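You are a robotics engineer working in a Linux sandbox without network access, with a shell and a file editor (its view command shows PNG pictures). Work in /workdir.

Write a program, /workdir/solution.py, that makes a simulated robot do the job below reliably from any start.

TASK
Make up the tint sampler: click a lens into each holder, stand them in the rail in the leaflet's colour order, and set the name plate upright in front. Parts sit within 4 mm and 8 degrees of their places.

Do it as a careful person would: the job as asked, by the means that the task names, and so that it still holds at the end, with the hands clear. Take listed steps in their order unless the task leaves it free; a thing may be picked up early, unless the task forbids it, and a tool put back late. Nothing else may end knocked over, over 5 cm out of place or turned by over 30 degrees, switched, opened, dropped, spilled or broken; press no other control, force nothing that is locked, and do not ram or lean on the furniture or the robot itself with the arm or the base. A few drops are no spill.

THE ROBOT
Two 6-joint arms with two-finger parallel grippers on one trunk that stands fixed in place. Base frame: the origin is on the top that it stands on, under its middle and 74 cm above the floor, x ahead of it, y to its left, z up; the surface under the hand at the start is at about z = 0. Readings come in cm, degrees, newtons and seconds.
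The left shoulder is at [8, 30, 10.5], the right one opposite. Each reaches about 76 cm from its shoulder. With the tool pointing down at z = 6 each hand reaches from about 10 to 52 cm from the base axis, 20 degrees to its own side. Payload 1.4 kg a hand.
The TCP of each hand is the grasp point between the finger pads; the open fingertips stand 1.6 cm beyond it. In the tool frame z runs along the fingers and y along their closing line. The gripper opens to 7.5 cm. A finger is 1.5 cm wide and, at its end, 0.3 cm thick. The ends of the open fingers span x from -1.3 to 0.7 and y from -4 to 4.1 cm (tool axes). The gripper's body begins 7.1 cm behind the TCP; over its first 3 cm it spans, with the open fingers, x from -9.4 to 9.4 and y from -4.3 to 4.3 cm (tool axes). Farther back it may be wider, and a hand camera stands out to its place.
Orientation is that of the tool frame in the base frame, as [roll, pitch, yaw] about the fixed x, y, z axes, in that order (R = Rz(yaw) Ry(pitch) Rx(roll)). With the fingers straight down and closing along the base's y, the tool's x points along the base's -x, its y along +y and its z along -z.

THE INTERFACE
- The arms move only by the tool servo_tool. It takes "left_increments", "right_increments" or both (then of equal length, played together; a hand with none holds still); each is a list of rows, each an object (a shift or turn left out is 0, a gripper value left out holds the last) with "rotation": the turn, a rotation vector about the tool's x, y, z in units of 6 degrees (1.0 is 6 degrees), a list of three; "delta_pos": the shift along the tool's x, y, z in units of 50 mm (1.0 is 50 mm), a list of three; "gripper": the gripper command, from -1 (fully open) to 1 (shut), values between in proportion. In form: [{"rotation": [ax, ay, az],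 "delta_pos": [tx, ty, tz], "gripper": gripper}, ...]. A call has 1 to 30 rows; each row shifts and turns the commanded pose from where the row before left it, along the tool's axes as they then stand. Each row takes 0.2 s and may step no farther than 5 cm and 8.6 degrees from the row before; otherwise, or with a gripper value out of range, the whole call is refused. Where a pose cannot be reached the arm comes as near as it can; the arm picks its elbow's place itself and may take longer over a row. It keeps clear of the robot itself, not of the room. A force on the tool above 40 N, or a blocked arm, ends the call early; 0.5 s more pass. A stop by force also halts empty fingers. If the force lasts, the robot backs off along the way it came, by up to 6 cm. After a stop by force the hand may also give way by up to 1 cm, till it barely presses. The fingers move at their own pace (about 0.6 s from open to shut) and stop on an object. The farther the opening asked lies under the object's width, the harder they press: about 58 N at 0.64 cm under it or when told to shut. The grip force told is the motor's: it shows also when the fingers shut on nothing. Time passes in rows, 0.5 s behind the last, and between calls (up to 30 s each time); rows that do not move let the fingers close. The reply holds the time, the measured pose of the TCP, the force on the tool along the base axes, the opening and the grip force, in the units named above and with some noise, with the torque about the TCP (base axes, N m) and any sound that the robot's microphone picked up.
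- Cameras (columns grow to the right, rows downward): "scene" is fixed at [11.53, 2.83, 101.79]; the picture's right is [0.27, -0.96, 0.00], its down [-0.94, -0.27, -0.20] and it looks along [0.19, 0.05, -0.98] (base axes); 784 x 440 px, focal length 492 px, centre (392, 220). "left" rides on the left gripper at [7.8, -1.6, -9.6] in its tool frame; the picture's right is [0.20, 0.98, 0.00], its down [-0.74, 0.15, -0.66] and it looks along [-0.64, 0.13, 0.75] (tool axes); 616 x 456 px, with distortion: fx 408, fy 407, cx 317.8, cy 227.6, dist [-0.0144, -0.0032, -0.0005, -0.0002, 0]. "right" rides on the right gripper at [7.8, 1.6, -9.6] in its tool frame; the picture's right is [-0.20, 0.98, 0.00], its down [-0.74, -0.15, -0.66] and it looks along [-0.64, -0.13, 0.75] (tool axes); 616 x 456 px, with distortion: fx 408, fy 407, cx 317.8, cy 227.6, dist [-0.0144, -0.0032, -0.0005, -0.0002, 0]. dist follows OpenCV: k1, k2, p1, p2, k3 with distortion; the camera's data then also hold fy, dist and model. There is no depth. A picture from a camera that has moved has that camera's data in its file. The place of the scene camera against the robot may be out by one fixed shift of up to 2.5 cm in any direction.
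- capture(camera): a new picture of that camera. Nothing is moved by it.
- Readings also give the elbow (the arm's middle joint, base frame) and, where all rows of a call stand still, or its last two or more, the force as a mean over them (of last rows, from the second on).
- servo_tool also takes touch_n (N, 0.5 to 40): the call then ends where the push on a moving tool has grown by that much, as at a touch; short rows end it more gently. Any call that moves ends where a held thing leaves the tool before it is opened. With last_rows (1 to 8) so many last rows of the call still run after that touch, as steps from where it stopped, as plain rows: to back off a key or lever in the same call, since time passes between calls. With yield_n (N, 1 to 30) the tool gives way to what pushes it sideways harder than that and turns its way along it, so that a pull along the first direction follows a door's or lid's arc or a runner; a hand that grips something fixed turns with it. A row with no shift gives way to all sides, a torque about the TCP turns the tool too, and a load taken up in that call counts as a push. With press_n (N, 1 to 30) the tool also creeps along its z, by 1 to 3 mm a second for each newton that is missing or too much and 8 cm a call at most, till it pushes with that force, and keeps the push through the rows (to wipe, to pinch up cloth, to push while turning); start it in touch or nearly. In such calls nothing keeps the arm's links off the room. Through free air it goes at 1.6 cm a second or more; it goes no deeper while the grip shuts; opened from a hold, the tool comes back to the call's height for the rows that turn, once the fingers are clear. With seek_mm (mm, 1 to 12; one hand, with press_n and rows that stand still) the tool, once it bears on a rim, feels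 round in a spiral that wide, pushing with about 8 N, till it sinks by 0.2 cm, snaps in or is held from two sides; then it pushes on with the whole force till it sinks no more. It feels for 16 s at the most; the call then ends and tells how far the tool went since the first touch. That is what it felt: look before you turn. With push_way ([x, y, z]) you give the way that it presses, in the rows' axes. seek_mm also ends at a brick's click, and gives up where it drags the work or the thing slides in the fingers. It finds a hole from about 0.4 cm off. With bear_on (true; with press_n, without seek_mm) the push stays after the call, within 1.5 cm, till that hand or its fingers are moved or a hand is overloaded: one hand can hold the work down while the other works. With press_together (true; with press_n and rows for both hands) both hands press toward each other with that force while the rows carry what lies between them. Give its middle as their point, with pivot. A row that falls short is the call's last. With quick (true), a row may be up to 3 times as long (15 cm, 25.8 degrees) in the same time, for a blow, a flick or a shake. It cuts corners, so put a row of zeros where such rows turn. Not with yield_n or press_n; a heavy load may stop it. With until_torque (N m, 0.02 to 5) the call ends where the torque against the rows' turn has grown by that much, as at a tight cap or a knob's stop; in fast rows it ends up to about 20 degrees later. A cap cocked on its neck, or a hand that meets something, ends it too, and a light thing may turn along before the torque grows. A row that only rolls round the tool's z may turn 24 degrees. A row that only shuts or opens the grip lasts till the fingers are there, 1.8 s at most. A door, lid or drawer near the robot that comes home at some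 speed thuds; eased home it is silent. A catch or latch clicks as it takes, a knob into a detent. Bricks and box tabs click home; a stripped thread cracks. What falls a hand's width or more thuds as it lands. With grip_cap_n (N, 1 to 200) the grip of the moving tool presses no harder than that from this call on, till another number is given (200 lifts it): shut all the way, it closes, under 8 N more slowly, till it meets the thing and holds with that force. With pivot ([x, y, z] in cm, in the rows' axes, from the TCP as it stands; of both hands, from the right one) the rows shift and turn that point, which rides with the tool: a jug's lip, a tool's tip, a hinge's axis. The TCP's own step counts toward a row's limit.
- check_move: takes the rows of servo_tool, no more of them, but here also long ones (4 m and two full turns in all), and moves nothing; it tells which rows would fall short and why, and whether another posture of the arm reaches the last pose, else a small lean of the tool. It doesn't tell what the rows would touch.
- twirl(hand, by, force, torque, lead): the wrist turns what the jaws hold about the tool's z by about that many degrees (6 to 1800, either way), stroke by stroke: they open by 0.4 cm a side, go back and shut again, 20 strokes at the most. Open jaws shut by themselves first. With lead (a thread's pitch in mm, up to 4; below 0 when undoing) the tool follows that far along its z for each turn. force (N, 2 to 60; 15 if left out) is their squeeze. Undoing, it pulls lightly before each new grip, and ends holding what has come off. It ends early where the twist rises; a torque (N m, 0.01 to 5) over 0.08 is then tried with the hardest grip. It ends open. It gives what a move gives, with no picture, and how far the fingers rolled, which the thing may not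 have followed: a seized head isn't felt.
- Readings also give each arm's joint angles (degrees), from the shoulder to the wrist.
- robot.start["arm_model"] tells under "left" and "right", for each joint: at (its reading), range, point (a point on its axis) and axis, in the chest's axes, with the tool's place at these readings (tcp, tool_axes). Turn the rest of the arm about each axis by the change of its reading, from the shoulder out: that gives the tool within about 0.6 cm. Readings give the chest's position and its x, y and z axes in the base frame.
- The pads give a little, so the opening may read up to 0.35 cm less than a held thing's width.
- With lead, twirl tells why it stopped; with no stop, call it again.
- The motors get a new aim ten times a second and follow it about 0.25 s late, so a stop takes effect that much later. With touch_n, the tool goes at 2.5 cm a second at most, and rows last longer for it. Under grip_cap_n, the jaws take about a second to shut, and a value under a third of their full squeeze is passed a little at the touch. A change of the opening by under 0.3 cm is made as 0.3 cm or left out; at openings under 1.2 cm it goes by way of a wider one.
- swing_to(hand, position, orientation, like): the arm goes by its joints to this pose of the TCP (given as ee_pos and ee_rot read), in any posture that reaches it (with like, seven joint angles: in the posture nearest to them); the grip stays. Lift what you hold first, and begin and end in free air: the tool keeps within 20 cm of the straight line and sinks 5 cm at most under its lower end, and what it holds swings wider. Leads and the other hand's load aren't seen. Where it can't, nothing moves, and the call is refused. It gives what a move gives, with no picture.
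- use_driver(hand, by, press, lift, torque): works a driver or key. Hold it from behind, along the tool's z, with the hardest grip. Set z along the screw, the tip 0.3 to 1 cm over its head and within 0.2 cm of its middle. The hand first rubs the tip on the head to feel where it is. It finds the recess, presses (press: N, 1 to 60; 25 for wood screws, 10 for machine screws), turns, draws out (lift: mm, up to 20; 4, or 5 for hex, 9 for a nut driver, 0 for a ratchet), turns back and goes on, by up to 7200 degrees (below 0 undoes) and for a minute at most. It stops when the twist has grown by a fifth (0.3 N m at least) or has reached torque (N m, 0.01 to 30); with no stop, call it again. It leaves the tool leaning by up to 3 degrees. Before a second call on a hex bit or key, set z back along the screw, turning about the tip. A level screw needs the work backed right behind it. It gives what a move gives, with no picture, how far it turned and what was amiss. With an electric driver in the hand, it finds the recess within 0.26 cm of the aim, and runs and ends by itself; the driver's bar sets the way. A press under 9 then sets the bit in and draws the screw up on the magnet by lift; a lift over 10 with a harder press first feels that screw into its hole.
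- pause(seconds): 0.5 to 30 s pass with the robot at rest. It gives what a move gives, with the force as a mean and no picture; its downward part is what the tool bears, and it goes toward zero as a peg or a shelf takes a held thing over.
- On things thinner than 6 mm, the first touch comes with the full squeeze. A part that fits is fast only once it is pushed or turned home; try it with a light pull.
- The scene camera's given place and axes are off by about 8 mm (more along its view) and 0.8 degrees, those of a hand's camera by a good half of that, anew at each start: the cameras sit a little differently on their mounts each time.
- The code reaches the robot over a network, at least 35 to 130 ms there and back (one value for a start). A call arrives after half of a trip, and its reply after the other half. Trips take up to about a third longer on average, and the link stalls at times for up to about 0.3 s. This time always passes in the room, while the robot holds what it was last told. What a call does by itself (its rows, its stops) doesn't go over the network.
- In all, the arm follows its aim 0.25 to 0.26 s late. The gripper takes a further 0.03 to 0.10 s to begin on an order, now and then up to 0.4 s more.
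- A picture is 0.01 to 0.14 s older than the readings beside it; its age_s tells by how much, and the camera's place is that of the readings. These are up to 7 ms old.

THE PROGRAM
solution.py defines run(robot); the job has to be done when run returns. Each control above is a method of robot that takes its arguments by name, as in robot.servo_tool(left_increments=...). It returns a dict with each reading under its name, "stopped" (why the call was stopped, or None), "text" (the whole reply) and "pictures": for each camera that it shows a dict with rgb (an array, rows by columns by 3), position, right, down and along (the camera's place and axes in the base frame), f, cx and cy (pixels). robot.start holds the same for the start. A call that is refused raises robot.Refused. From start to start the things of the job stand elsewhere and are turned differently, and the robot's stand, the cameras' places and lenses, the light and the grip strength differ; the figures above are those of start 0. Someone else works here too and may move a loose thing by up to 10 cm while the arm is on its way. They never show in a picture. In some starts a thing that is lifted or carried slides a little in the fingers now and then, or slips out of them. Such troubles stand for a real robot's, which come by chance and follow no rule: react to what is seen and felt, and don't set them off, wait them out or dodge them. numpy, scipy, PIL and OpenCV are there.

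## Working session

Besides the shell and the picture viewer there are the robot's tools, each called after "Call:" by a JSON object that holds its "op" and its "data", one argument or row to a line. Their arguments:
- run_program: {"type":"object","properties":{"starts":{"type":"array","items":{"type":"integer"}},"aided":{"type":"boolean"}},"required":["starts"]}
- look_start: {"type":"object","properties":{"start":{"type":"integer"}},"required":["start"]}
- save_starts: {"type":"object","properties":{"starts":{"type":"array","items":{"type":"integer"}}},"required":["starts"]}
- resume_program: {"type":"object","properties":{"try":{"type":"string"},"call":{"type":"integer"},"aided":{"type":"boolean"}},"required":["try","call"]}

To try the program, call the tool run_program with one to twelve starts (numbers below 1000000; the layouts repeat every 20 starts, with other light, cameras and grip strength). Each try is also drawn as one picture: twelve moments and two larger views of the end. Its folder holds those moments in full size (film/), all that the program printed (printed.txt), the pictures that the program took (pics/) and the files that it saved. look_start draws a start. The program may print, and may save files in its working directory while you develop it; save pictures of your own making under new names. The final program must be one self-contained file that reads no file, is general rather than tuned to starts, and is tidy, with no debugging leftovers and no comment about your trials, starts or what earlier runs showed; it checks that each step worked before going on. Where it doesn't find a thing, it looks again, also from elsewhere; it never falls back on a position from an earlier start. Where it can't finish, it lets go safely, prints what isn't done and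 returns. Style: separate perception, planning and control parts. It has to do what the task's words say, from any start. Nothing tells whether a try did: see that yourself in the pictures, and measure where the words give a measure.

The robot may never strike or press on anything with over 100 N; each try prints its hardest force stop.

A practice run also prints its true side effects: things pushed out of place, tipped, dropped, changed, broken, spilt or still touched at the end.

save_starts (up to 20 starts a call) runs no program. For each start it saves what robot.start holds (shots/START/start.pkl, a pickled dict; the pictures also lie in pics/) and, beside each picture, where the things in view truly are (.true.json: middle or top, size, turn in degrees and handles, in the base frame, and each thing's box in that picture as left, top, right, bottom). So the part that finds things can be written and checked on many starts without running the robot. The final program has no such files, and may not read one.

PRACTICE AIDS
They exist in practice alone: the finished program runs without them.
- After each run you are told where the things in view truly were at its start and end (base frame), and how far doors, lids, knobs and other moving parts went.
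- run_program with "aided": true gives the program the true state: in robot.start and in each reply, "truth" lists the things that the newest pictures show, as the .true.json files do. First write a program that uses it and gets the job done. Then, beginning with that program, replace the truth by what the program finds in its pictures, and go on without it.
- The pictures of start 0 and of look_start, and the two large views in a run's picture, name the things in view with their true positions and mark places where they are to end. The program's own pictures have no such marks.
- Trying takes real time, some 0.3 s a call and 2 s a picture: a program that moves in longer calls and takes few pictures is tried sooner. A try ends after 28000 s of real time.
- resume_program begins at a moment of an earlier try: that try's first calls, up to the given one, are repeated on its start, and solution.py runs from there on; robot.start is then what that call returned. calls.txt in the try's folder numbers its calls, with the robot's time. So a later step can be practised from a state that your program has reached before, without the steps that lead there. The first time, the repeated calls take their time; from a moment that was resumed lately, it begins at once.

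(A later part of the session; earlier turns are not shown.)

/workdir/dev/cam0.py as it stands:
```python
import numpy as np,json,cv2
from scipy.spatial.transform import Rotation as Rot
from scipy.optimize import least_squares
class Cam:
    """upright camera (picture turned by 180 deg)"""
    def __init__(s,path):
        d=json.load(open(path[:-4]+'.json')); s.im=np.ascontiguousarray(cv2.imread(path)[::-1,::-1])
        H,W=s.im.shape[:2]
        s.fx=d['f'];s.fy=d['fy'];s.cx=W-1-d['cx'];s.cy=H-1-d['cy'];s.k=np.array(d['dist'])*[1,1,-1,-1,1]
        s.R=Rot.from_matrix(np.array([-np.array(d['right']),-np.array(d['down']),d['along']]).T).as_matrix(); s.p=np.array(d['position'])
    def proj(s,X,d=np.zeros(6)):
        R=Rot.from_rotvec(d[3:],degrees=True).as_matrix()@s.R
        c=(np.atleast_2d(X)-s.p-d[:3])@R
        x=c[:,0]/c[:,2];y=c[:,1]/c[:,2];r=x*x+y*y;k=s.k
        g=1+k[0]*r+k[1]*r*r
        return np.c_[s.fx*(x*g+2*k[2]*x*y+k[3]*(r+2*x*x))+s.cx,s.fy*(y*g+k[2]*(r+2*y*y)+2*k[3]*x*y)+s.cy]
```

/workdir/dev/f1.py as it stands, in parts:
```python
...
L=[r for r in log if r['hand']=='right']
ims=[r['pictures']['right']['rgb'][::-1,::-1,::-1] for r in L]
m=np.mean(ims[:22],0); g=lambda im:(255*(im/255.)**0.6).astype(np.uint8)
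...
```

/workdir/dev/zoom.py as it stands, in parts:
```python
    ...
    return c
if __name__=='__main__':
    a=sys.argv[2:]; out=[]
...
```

View /workdir/dev/z.png

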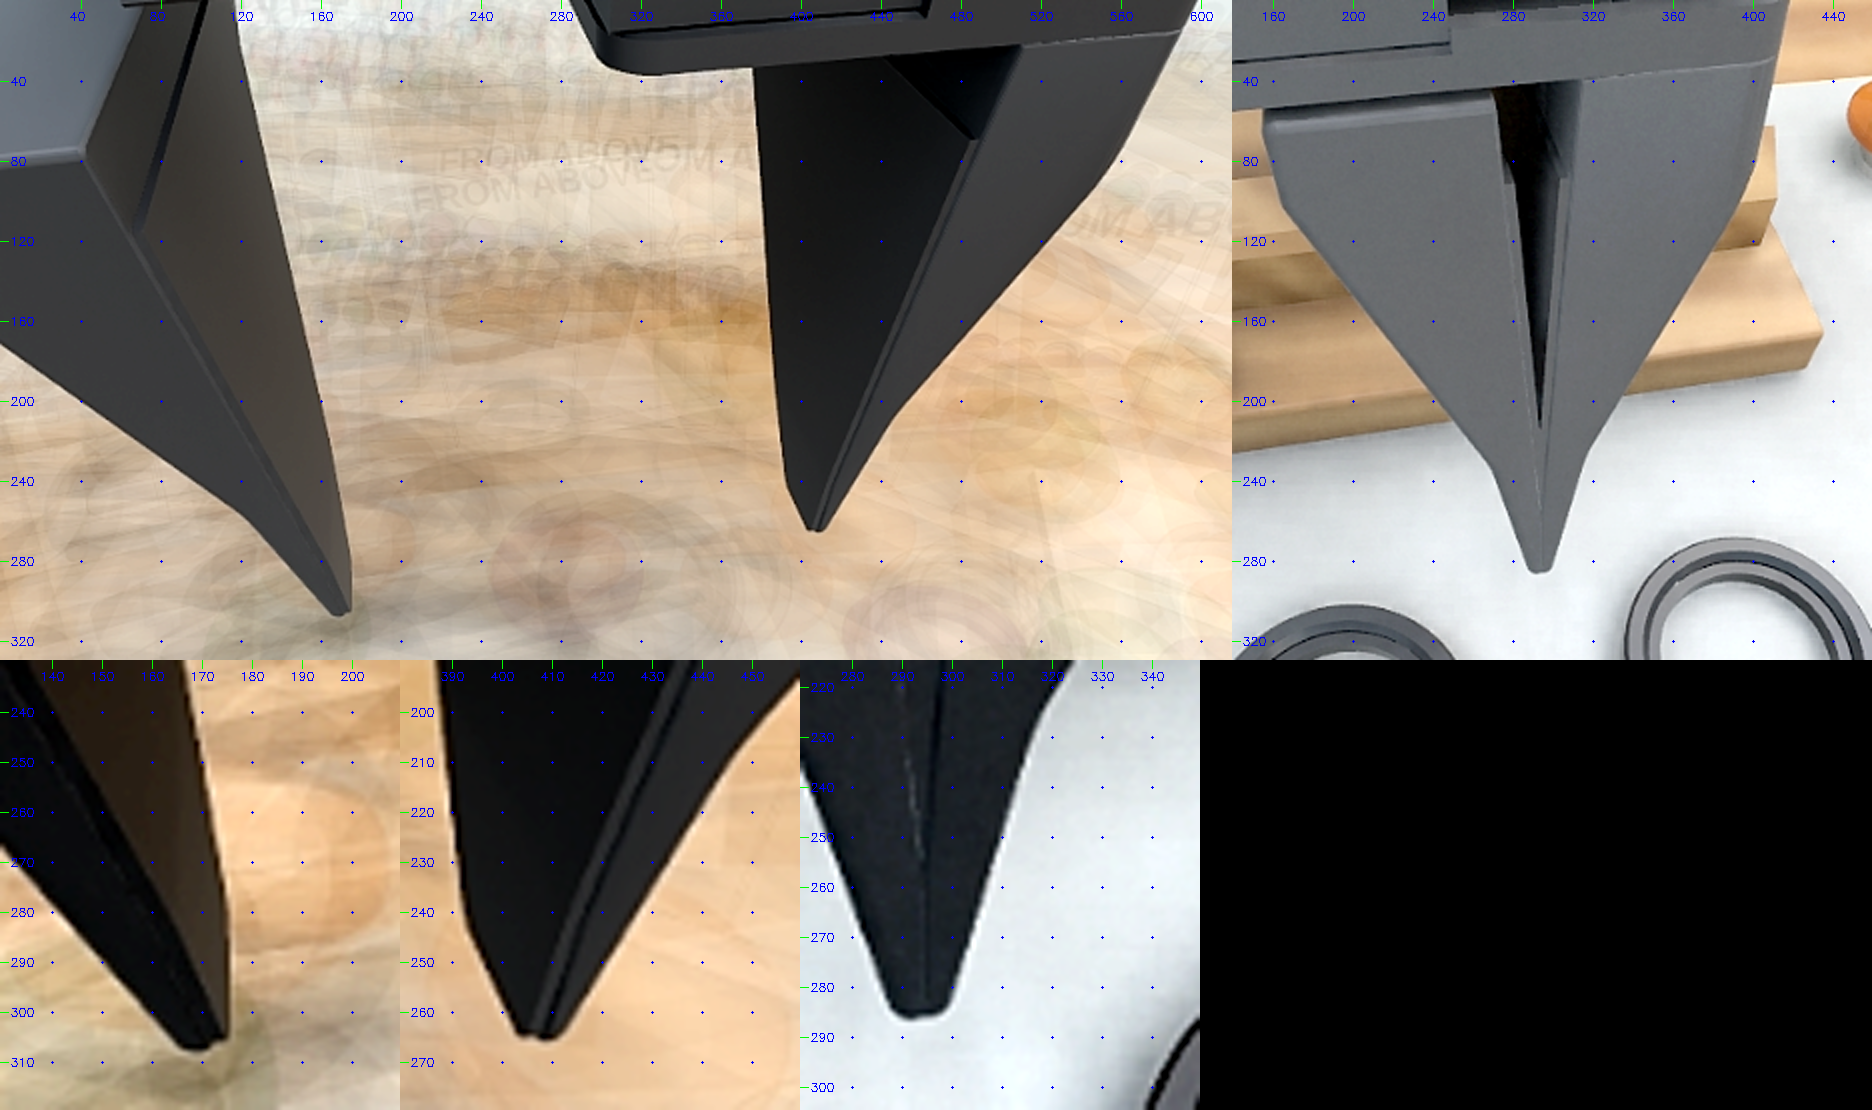

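```bash
cd /workdir/dev; cat > p1_geom.py <<'E'
"""Make up the tint sampler: lenses into holders, holders into the rail, name plate in front.

Lengths are in cm and angles in degrees unless a name says otherwise.  A pose is a 4x4 matrix.
The file has four parts: shapes of the things, perception, planning and control, and the job itself.
"""
import itertools

import cv2
import numpy as np
from scipy import ndimage
from scipy.optimize import least_squares
from scipy.spatial.transform import Rotation


# ======================================================================================
# Geometry
# ======================================================================================

X, Y, Z = np.eye(3)


def pose(rotation=None, place=(0.0, 0.0, 0.0)):
    result = np.eye(4)
    if rotation is not None:
        result[:3, :3] = rotation
    result[:3, 3] = place
    return result


def turn(vector):
    """Rotation matrix of a rotation vector in degrees."""
    return cv2.Rodrigues(np.radians(np.asarray(vector, float)))[0]


def turn_of(rotation):
    return np.degrees(Rotation.from_matrix(rotation).as_rotvec())


def inverse(frame):
    return pose(frame[:3, :3].T, -frame[:3, :3].T @ frame[:3, 3])


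def carry(frame, points):
    return np.asarray(points, float) @ frame[:3, :3].T + frame[:3, 3]


def shifted(frame, shift):
    return pose(frame[:3, :3], frame[:3, 3] + shift)


def nudged(frame, step):
    """The frame shifted by step[:3] and turned about its origin by step[3:], both in its own axes."""
    return frame @ pose(turn(step[3:]), step[:3])


def step_between(first, second):
    """The step that nudges the first frame into the second."""
    between = inverse(first) @ second
    return np.r_[between[:3, 3], turn_of(between[:3, :3])]


def flat_pose(x, y, z, yaw=0.0):
    return pose(turn(Z * yaw), (x, y, z))


def yaw_of(frame):
    return float(np.degrees(np.arctan2(frame[1, 0], frame[0, 0])))


def wrapped(angle, period=360.0):
    return (angle + period / 2) % period - period / 2


def unit(vectors):
    vectors = np.asarray(vectors, float)
    return vectors / np.maximum(np.linalg.norm(vectors, axis=-1, keepdims=True), 1e-9)


def sample_line(start, end, spacing, margin=0.0):
    """Evenly spread points on a line and the line's direction at each."""
    start, end = np.asarray(start, float), np.asarray(end, float)
    length = np.linalg.norm(end - start)
    count = max(1, int(round((length - 2 * margin) / spacing)))
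    along = margin + (np.arange(count) + 0.5) / count * (length - 2 * margin)
    way = (end - start) / length
    return start + along[:, None] * way, np.tile(way, (count, 1))
E
cat > f2.py <<'E'
from p1_geom import *
import pickle
from cam0 import Cam
class Lens0:
    def __init__(s,p):
        s.f=np.array([p['f'],p.get('fy',p['f'])]); s.c=np.array([p['cx'],p['cy']]); s.k=np.array(p.get('dist',np.zeros(5)))
    def project(s,c):
        x=c[:,0]/c[:,2];y=c[:,1]/c[:,2];r=x*x+y*y;k=s.k; g=1+k[0]*r+k[1]*r*r
        return np.c_[x*g+2*k[2]*x*y+k[3]*(r+2*x*x),y*g+k[2]*(r+2*y*y)+2*k[3]*x*y]*s.f+s.c
def campose(p): return pose(Rotation.from_matrix(np.array([p['right'],p['down'],p['along']]).T).as_matrix(),p['position'])
def mount(st,h):
    T=pose(Rotation.from_euler('xyz',st[h+'_ee_rot'],degrees=True).as_matrix(),st[h+'_ee_pos'])
    return inverse(T)@campose(st['pictures'][h])
if __name__=='__main__':
  np.set_printoptions(precision=3,suppress=True,linewidth=200)
  for s in (0,1,2,15):
    st=pickle.load(open(f'../shots/{s}/start.pkl','rb'))
    for h in ('left','right'):
        M=mount(st,h); print(s,h,M[:3,3],turn_of(M[:3,:3]),{k:st['pictures'][h][k] for k in ('f','fy','cx','cy','dist')})
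  M=mount(st,'right'); L=Lens0(st['pictures']['right'])
  obs=[('N',1,7.5,174.5,305),('O',1,7.5,166,307),('F',1,7.5,175.5,280),('K',1,7.5,122,257),('S',1,7.5,66,115),
   ('N',-1,7.5,403.5,264),('O',-1,7.5,411,264.5),('F',-1,7.5,392.5,241),('K',-1,7.5,445,208),('U',-1,7.5,549,92),('S',-1,7.5,486,69),
   ('O',1,0,288,285),('K',1,0,269,233),('U',1,0,165,102),('S',1,0,280,90),('O',-1,0,299,284),('K',-1,0,317,227),('U',-1,0,393,99),('S',-1,0,306,88),('N',1,0,293.5,284.7)]
  names='NOFKUS'
  def res(v):
    C=inverse(nudged(M,v[:6])); r=[]
    for n,s,g,u,w in obs:
        p=v[6+3*names.index(n):][:3]; q=L.project(carry(C,[[p[0],s*(p[1]+g/2),p[2]]]))[0]
        r+=list(q-[615-u,455-w])
    return np.r_[r,v[:3]/0.4,v[3:6]/0.3,(v[6]+v[12])*20,(v[8]-1.6)*20]
  s=least_squares(res,np.r_[np.zeros(6),np.tile([0.5,0.1,0],6)])
  print(s.fun.round(1)); print(s.x[:6]); print(dict(zip(names,s.x[6:].reshape(-1,3).round(2))))
E
python3 f2.py
```

```text
0 left [ 7.826 -1.628 -9.667] [-34.355 -27.936  74.749] {'f': 408.0, 'fy': 407.0, 'cx': 317.8, 'cy': 227.6, 'dist': array([-0.014, -0.003, -0.001, -0.   ,  0.   ])}
0 right [ 7.86   1.591 -9.662] [-29.512 -36.225  96.822] {'f': 408.0, 'fy': 407.0, 'cx': 317.8, 'cy': 227.6, 'dist': array([-0.014, -0.003, -0.001, -0.   ,  0.   ])}
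1 left [ 7.809 -1.658 -9.681] [-34.402 -27.922  74.757] {'f': 408.0, 'fy': 407.0, 'cx': 317.8, 'cy': 227.6, 'dist': array([-0.014, -0.003, -0.001, -0.   ,  0.   ])}
1 right [ 7.82   1.651 -9.671] [-29.545 -36.209  96.824] {'f': 408.0, 'fy': 407.0, 'cx': 317.8, 'cy': 227.6, 'dist': array([-0.014, -0.003, -0.001, -0.   ,  0.   ])}
2 left [ 7.79  -1.621 -9.673] [-34.302 -27.954  74.786] {'f': 408.0, 'fy': 407.0, 'cx': 317.8, 'cy': 227.6, 'dist': array([-0.014, -0.003, -0.001, -0.   ,  0.   ])}
2 right [ 7.439  1.578 -9.219] [-29.549 -36.257  96.864] {'f': 408.0, 'fy': 407.0, 'cx': 317.8, 'cy': 227.6, 'dist': array([-0.014, -0.003, -0.001, -0.   ,  0.   ])}
15 left [ 7.786 -1.631 -9.651] [-34.322 -27.957  74.618] {'f': 408.0, 'fy': 407.0, 'cx': 317.8, 'cy': 227.6, 'dist': array([-0.014, -0.003, -0.001, -0.   ,  0.   ])}
15 right [ 7.817  1.604 -9.652] [-29.526 -36.254  96.802] {'f': 408.0, 'fy': 407.0, 'cx': 317.8, 'cy': 227.6, 'dist': array([-0.014, -0.003, -0.001, -0.   ,  0.   ])}
[  2.2   1.6   2.2   1.6   0.6   3.    1.    2.1  -2.2   3.7   1.1  -2.8   0.2  -1.5  -0.3  -3.2  -0.5  -1.1   2.7  12.   -2.1  -2.7   0.3  -0.7   0.6  -1.1  -3.2 -14.6   0.9  -0.7   2.   -0.2   1.9
  -0.5  -2.9   4.9  -0.4  -0.2  -0.5   0.6  -0.5   0.3   1.7  -0.5  -0.1  -2.8   0.1  -0.1]
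[-0.194  0.14   0.676 -0.145 -0.042 -0.843]
{'N': array([ 0.35, -0.07,  1.59]), 'O': array([0.45, 0.15, 1.46]), 'F': array([-0.34, -0.23,  1.22]), 'K': array([ 0.37,  0.63, -1.02]), 'U': array([-0.28,  2.47, -4.42]), 'S': array([ 0.45,  0.26, -5.19])}
```

```bash
cd /workdir/dev; cat > v0.py <<'E'
from p1_geom import *
from f2 import Lens0,campose,mount
class V0:
    def __init__(s,p):
        s.L=Lens0(p); s.rgb=p['rgb']; s.im=cv2.GaussianBlur(p['rgb'].astype(np.float32),(0,0),0.6); s.T=campose(p); s.h,s.w=s.im.shape[:2]
    def proj(s,c): return s.L.project(c)
    def inside(s,uv,m=3): return (uv[:,0]>m)&(uv[:,1]>m)&(uv[:,0]<s.w-1-m)&(uv[:,1]<s.h-1-m)
    def normals(s,c,t):
        uv=s.proj(c); d=unit(s.proj(c+0.01*t)-uv); return uv,np.c_[-d[:,1],d[:,0]]
    def search(s,uv,n,reach,pol):
        st=np.arange(-reach-1,reach+1.01,0.5); t=np.c_[n[:,1],-n[:,0]]
        P=0
        for o in (-1.2,0,1.2):
            q=(uv+o*t)[:,None]+st[None,:,None]*n[:,None]
            P=P+cv2.remap(s.im,q[...,0].astype(np.float32),q[...,1].astype(np.float32),cv2.INTER_LINEAR,borderMode=cv2.BORDER_REPLICATE)/3
        G=P[:,2:]-P[:,:-2]; st=st[1:-1]
        pol=np.broadcast_to(pol,len(uv))[:,None]
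        g=np.sqrt((G**2).mean(2)); g=np.where((pol!=0)&(G.sum(2)*pol<0),0,g)
        peak=(g[:,1:-1]>=g[:,2:])&(g[:,1:-1]>=g[:,:-2])
        sc=np.where(peak,np.minimum(g[:,1:-1],25+0.2*g[:,1:-1]),0)*np.exp(-0.5*(st[1:-1]/(0.7*reach))**2)
        k=sc.argmax(1)+1; i=np.arange(len(uv))
        a,b,c=g[i,k-1],g[i,k],g[i,k+1]
        d=st[k]+0.25*(a-c)/np.minimum(a-2*b+c,-1e-6)
        return d,np.where(sc.max(1)>0,b,0)
    def draw(s,uv,col,im=None,S=2):
        if im is None: im=cv2.resize(s.rgb[:,:,::-1],None,fx=S,fy=S,interpolation=cv2.INTER_CUBIC)
        for u in uv: cv2.circle(im,tuple(np.round((u+0.5)*S-0.5).astype(int)),1,col,-1)
        return im
E
cat > f3.py <<'E'
from v0 import *
import pickle
from scipy.sparse import lil_matrix
np.set_printoptions(precision=3,suppress=True,linewidth=200)
data=[];mounts=[]
for s in range(20):
    st=pickle.load(open(f'../shots/{s}/start.pkl','rb'))
    for h in ('left','right'):
        data.append((V0(st['pictures'][h]),len(mounts),7.5)); mounts.append(mount(st,h))
for s in (13,15):
    st,log=pickle.load(open(f'../runs/006_start{s}/log.pkl','rb'))
    for j,h in enumerate(('left','right')):
        L=[r for r in log if r['hand']==h][-5:]
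        for r,g in zip(L,(5.6,3.72,1.89,0,7.5)):
            if g in (0,7.5): data+= [(V0(r['pictures'][h]),2*s+j,g)]*2
            else: data.append((V0(r['pictures'][h]),2*s+j,g))
# per finger: far-up, F, N, O, K, U
one=np.array([[-1.6,0.1,-3],[-0.4,0,1.55],[0.4,0,1.6],[0.4,0.2,1.55],[0.45,0.65,-1],[0.3,1.9,-3.5]])
sh0=np.r_[one.ravel(),one.ravel()]
def model(sh,gap,C):
    pts=[];tan=[];ids=[]
    for k,s in enumerate((1,-1)):
        v=sh[18*k:18*k+18].reshape(6,3)*[1,s,1]+[0,s*gap/2,0]
        for i,n in enumerate((14,4,2,12,10)):
            u=np.linspace(0.12,0.88,n)[:,None] if n>2 else np.array([[0.35],[0.65]])
            pts.append(v[i]+u*(v[i+1]-v[i])); tan.append(np.tile(unit(v[i+1]-v[i])*s,(n,1))); ids+=[i+5*k]*n
    Ci=inverse(C); return carry(Ci,np.vstack(pts)),np.vstack(tan)@Ci[:3,:3].T,np.array(ids)
def use(ids,gap,C):
    ok=np.ones(len(ids),bool); y=C[1,3]
    for k,s in enumerate((1,-1)):
        if s*y>gap/2-0.7 or gap<1.0: ok&=~np.isin(ids,[5*k,5*k+1])
    return ok
M=len(mounts); x=np.r_[sh0,np.zeros(6*M+1)]
for j in range(M):   # coarse shift per mount
    v,_,g=[d for d in data if d[1]==j][0]; best=(-1,)
    gx=cv2.GaussianBlur(cv2.Sobel(v.im.mean(2),-1,1,0),(0,0),2);gy=cv2.GaussianBlur(cv2.Sobel(v.im.mean(2),-1,0,1),(0,0),2)
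    for a in np.arange(-1,1.01,.07):
      for b in np.arange(-1,1.01,.07):
       for cz in (-.6,0,.6):
        c,t,ids=model(sh0,g,mounts[j]) if best==(-1,) else cache
        cache=(c,t,ids)
        uv,n=v.normals(c-[a,b,cz],t); ok=v.inside(uv); u=uv[ok].astype(int)
        sc=np.clip(-(gx[u[:,1],u[:,0]]*n[ok,0]+gy[u[:,1],u[:,0]]*n[ok,1]),-30,30).sum()
        if abs(sc)>best[0]: best=(abs(sc),a,b,cz,sc)
    x[36+6*j:39+6*j]=best[1:4]
pol=-np.sign(best[4]); print(pol)
for reach in (12,8,5,3,2,2):
    obs=[]
    for v,j,g in data:
        C=nudged(mounts[j],x[36+6*j:42+6*j]); c,t,ids=model(x[:36],g,C); uv,n=v.normals(c,t)
        d,w=v.search(uv,n,reach,pol); ok=use(ids,g,C)&v.inside(uv)&(w>5)
        obs.append((ok,(uv+d[:,None]*n)[ok],n[ok]))
    def res(x):
        r=[]
        for (v,j,g),(ok,q,n) in zip(data,obs):
            c,t,ids=model(x[:36],g,nudged(mounts[j],x[36+6*j:42+6*j])); r.append(((v.proj(c[ok])-q)*n).sum(1)*2)
        m=x[36:-1].reshape(-1,6); S=x[:36].reshape(2,6,3)
        return np.r_[np.concatenate(r),(m/[.3,.3,.3,.35,.35,.35]).ravel(),(x[:36]-sh0)/0.7,(S[:,0,2]+3)*30,(S[:,5,2]+3.5)*30,(S[0,2,1]-S[1,2,1])*30,(S[:,1,1]-S[:,2,1])*30,(S[:,1,2]-S[:,2,2])*30,(S[:,3,2]-S[:,2,2])*30]
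    n=len(res(x)); sp=lil_matrix((n,len(x)),dtype=int); sp[:,:36]=1; o=0
    for (v,j,g),(ok,q,_) in zip(data,obs): sp[o:o+len(q),36+6*j:42+6*j]=1; o+=len(q)
    for i in range(6*M): sp[o+i,36+i]=1
    s=least_squares(res,x,jac_sparsity=sp,loss='soft_l1',f_scale=1.0,x_scale='jac',max_nfev=12); x=s.x
    print(reach,np.median(abs(s.fun[:o]))/2,o,flush=True)
print(x[:36].reshape(2,6,3)); m=x[36:-1].reshape(-1,6); print(m.mean(0),m.std(0),abs(m).max(0))
pickle.dump((x,mounts),open('fingers.pkl','wb'))
ims=[]
for v,j,g in [data[4],data[5],data[-3],data[-5]]:
    C=nudged(mounts[j],x[36+6*j:42+6*j]); c,t,ids=model(x[:36],g,C); ims.append(v.draw(v.proj(c)[use(ids,g,C)],(0,255,0))[::-1,::-1][100:660,150:1050])
cv2.imwrite('z.png',np.vstack([np.hstack(ims[:2]),np.hstack(ims[2:])]))
E
time python3 f3.py
```

```text
-1.0
12 0.3000461287304732 4503
8 0.21560159345364177 5022
5 0.1955213155870499 5106
3 0.190279820094217 5096
2 0.17959555866866525 4983
2 0.17732708720285595 4948
[[[-4.197  0.089 -3.   ]
  [-0.638 -0.061  1.26 ]
  [ 0.591 -0.026  1.46 ]
  [ 0.712  0.218  1.43 ]
  [ 0.805  0.644 -1.415]
  [ 0.861  1.453 -3.5  ]]

 [[-4.224  0.124 -2.999]
  [-0.656 -0.047  1.22 ]
  [ 0.594 -0.018  1.459]
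  [ 0.761  0.203  1.365]
  [ 0.813  0.659 -1.423]
  [ 0.879  1.463 -3.5  ]]]
[ 0.048  0.011 -0.02   0.071  0.052 -0.006] [0.256 0.26  0.559 0.263 0.4   0.309] [0.815 0.707 1.707 0.66  0.996 0.682]
real	1m37.149s
user	1m36.080s
sys	0m0.684s
```

```bash
cd /workdir/dev; python3 -c "
import cv2
im=cv2.imread('z.png'); cv2.imwrite('z.png',cv2.resize(im,None,fx=0.7,fy=0.7,interpolation=cv2.INTER_AREA))"
```

```text
(no output)
```

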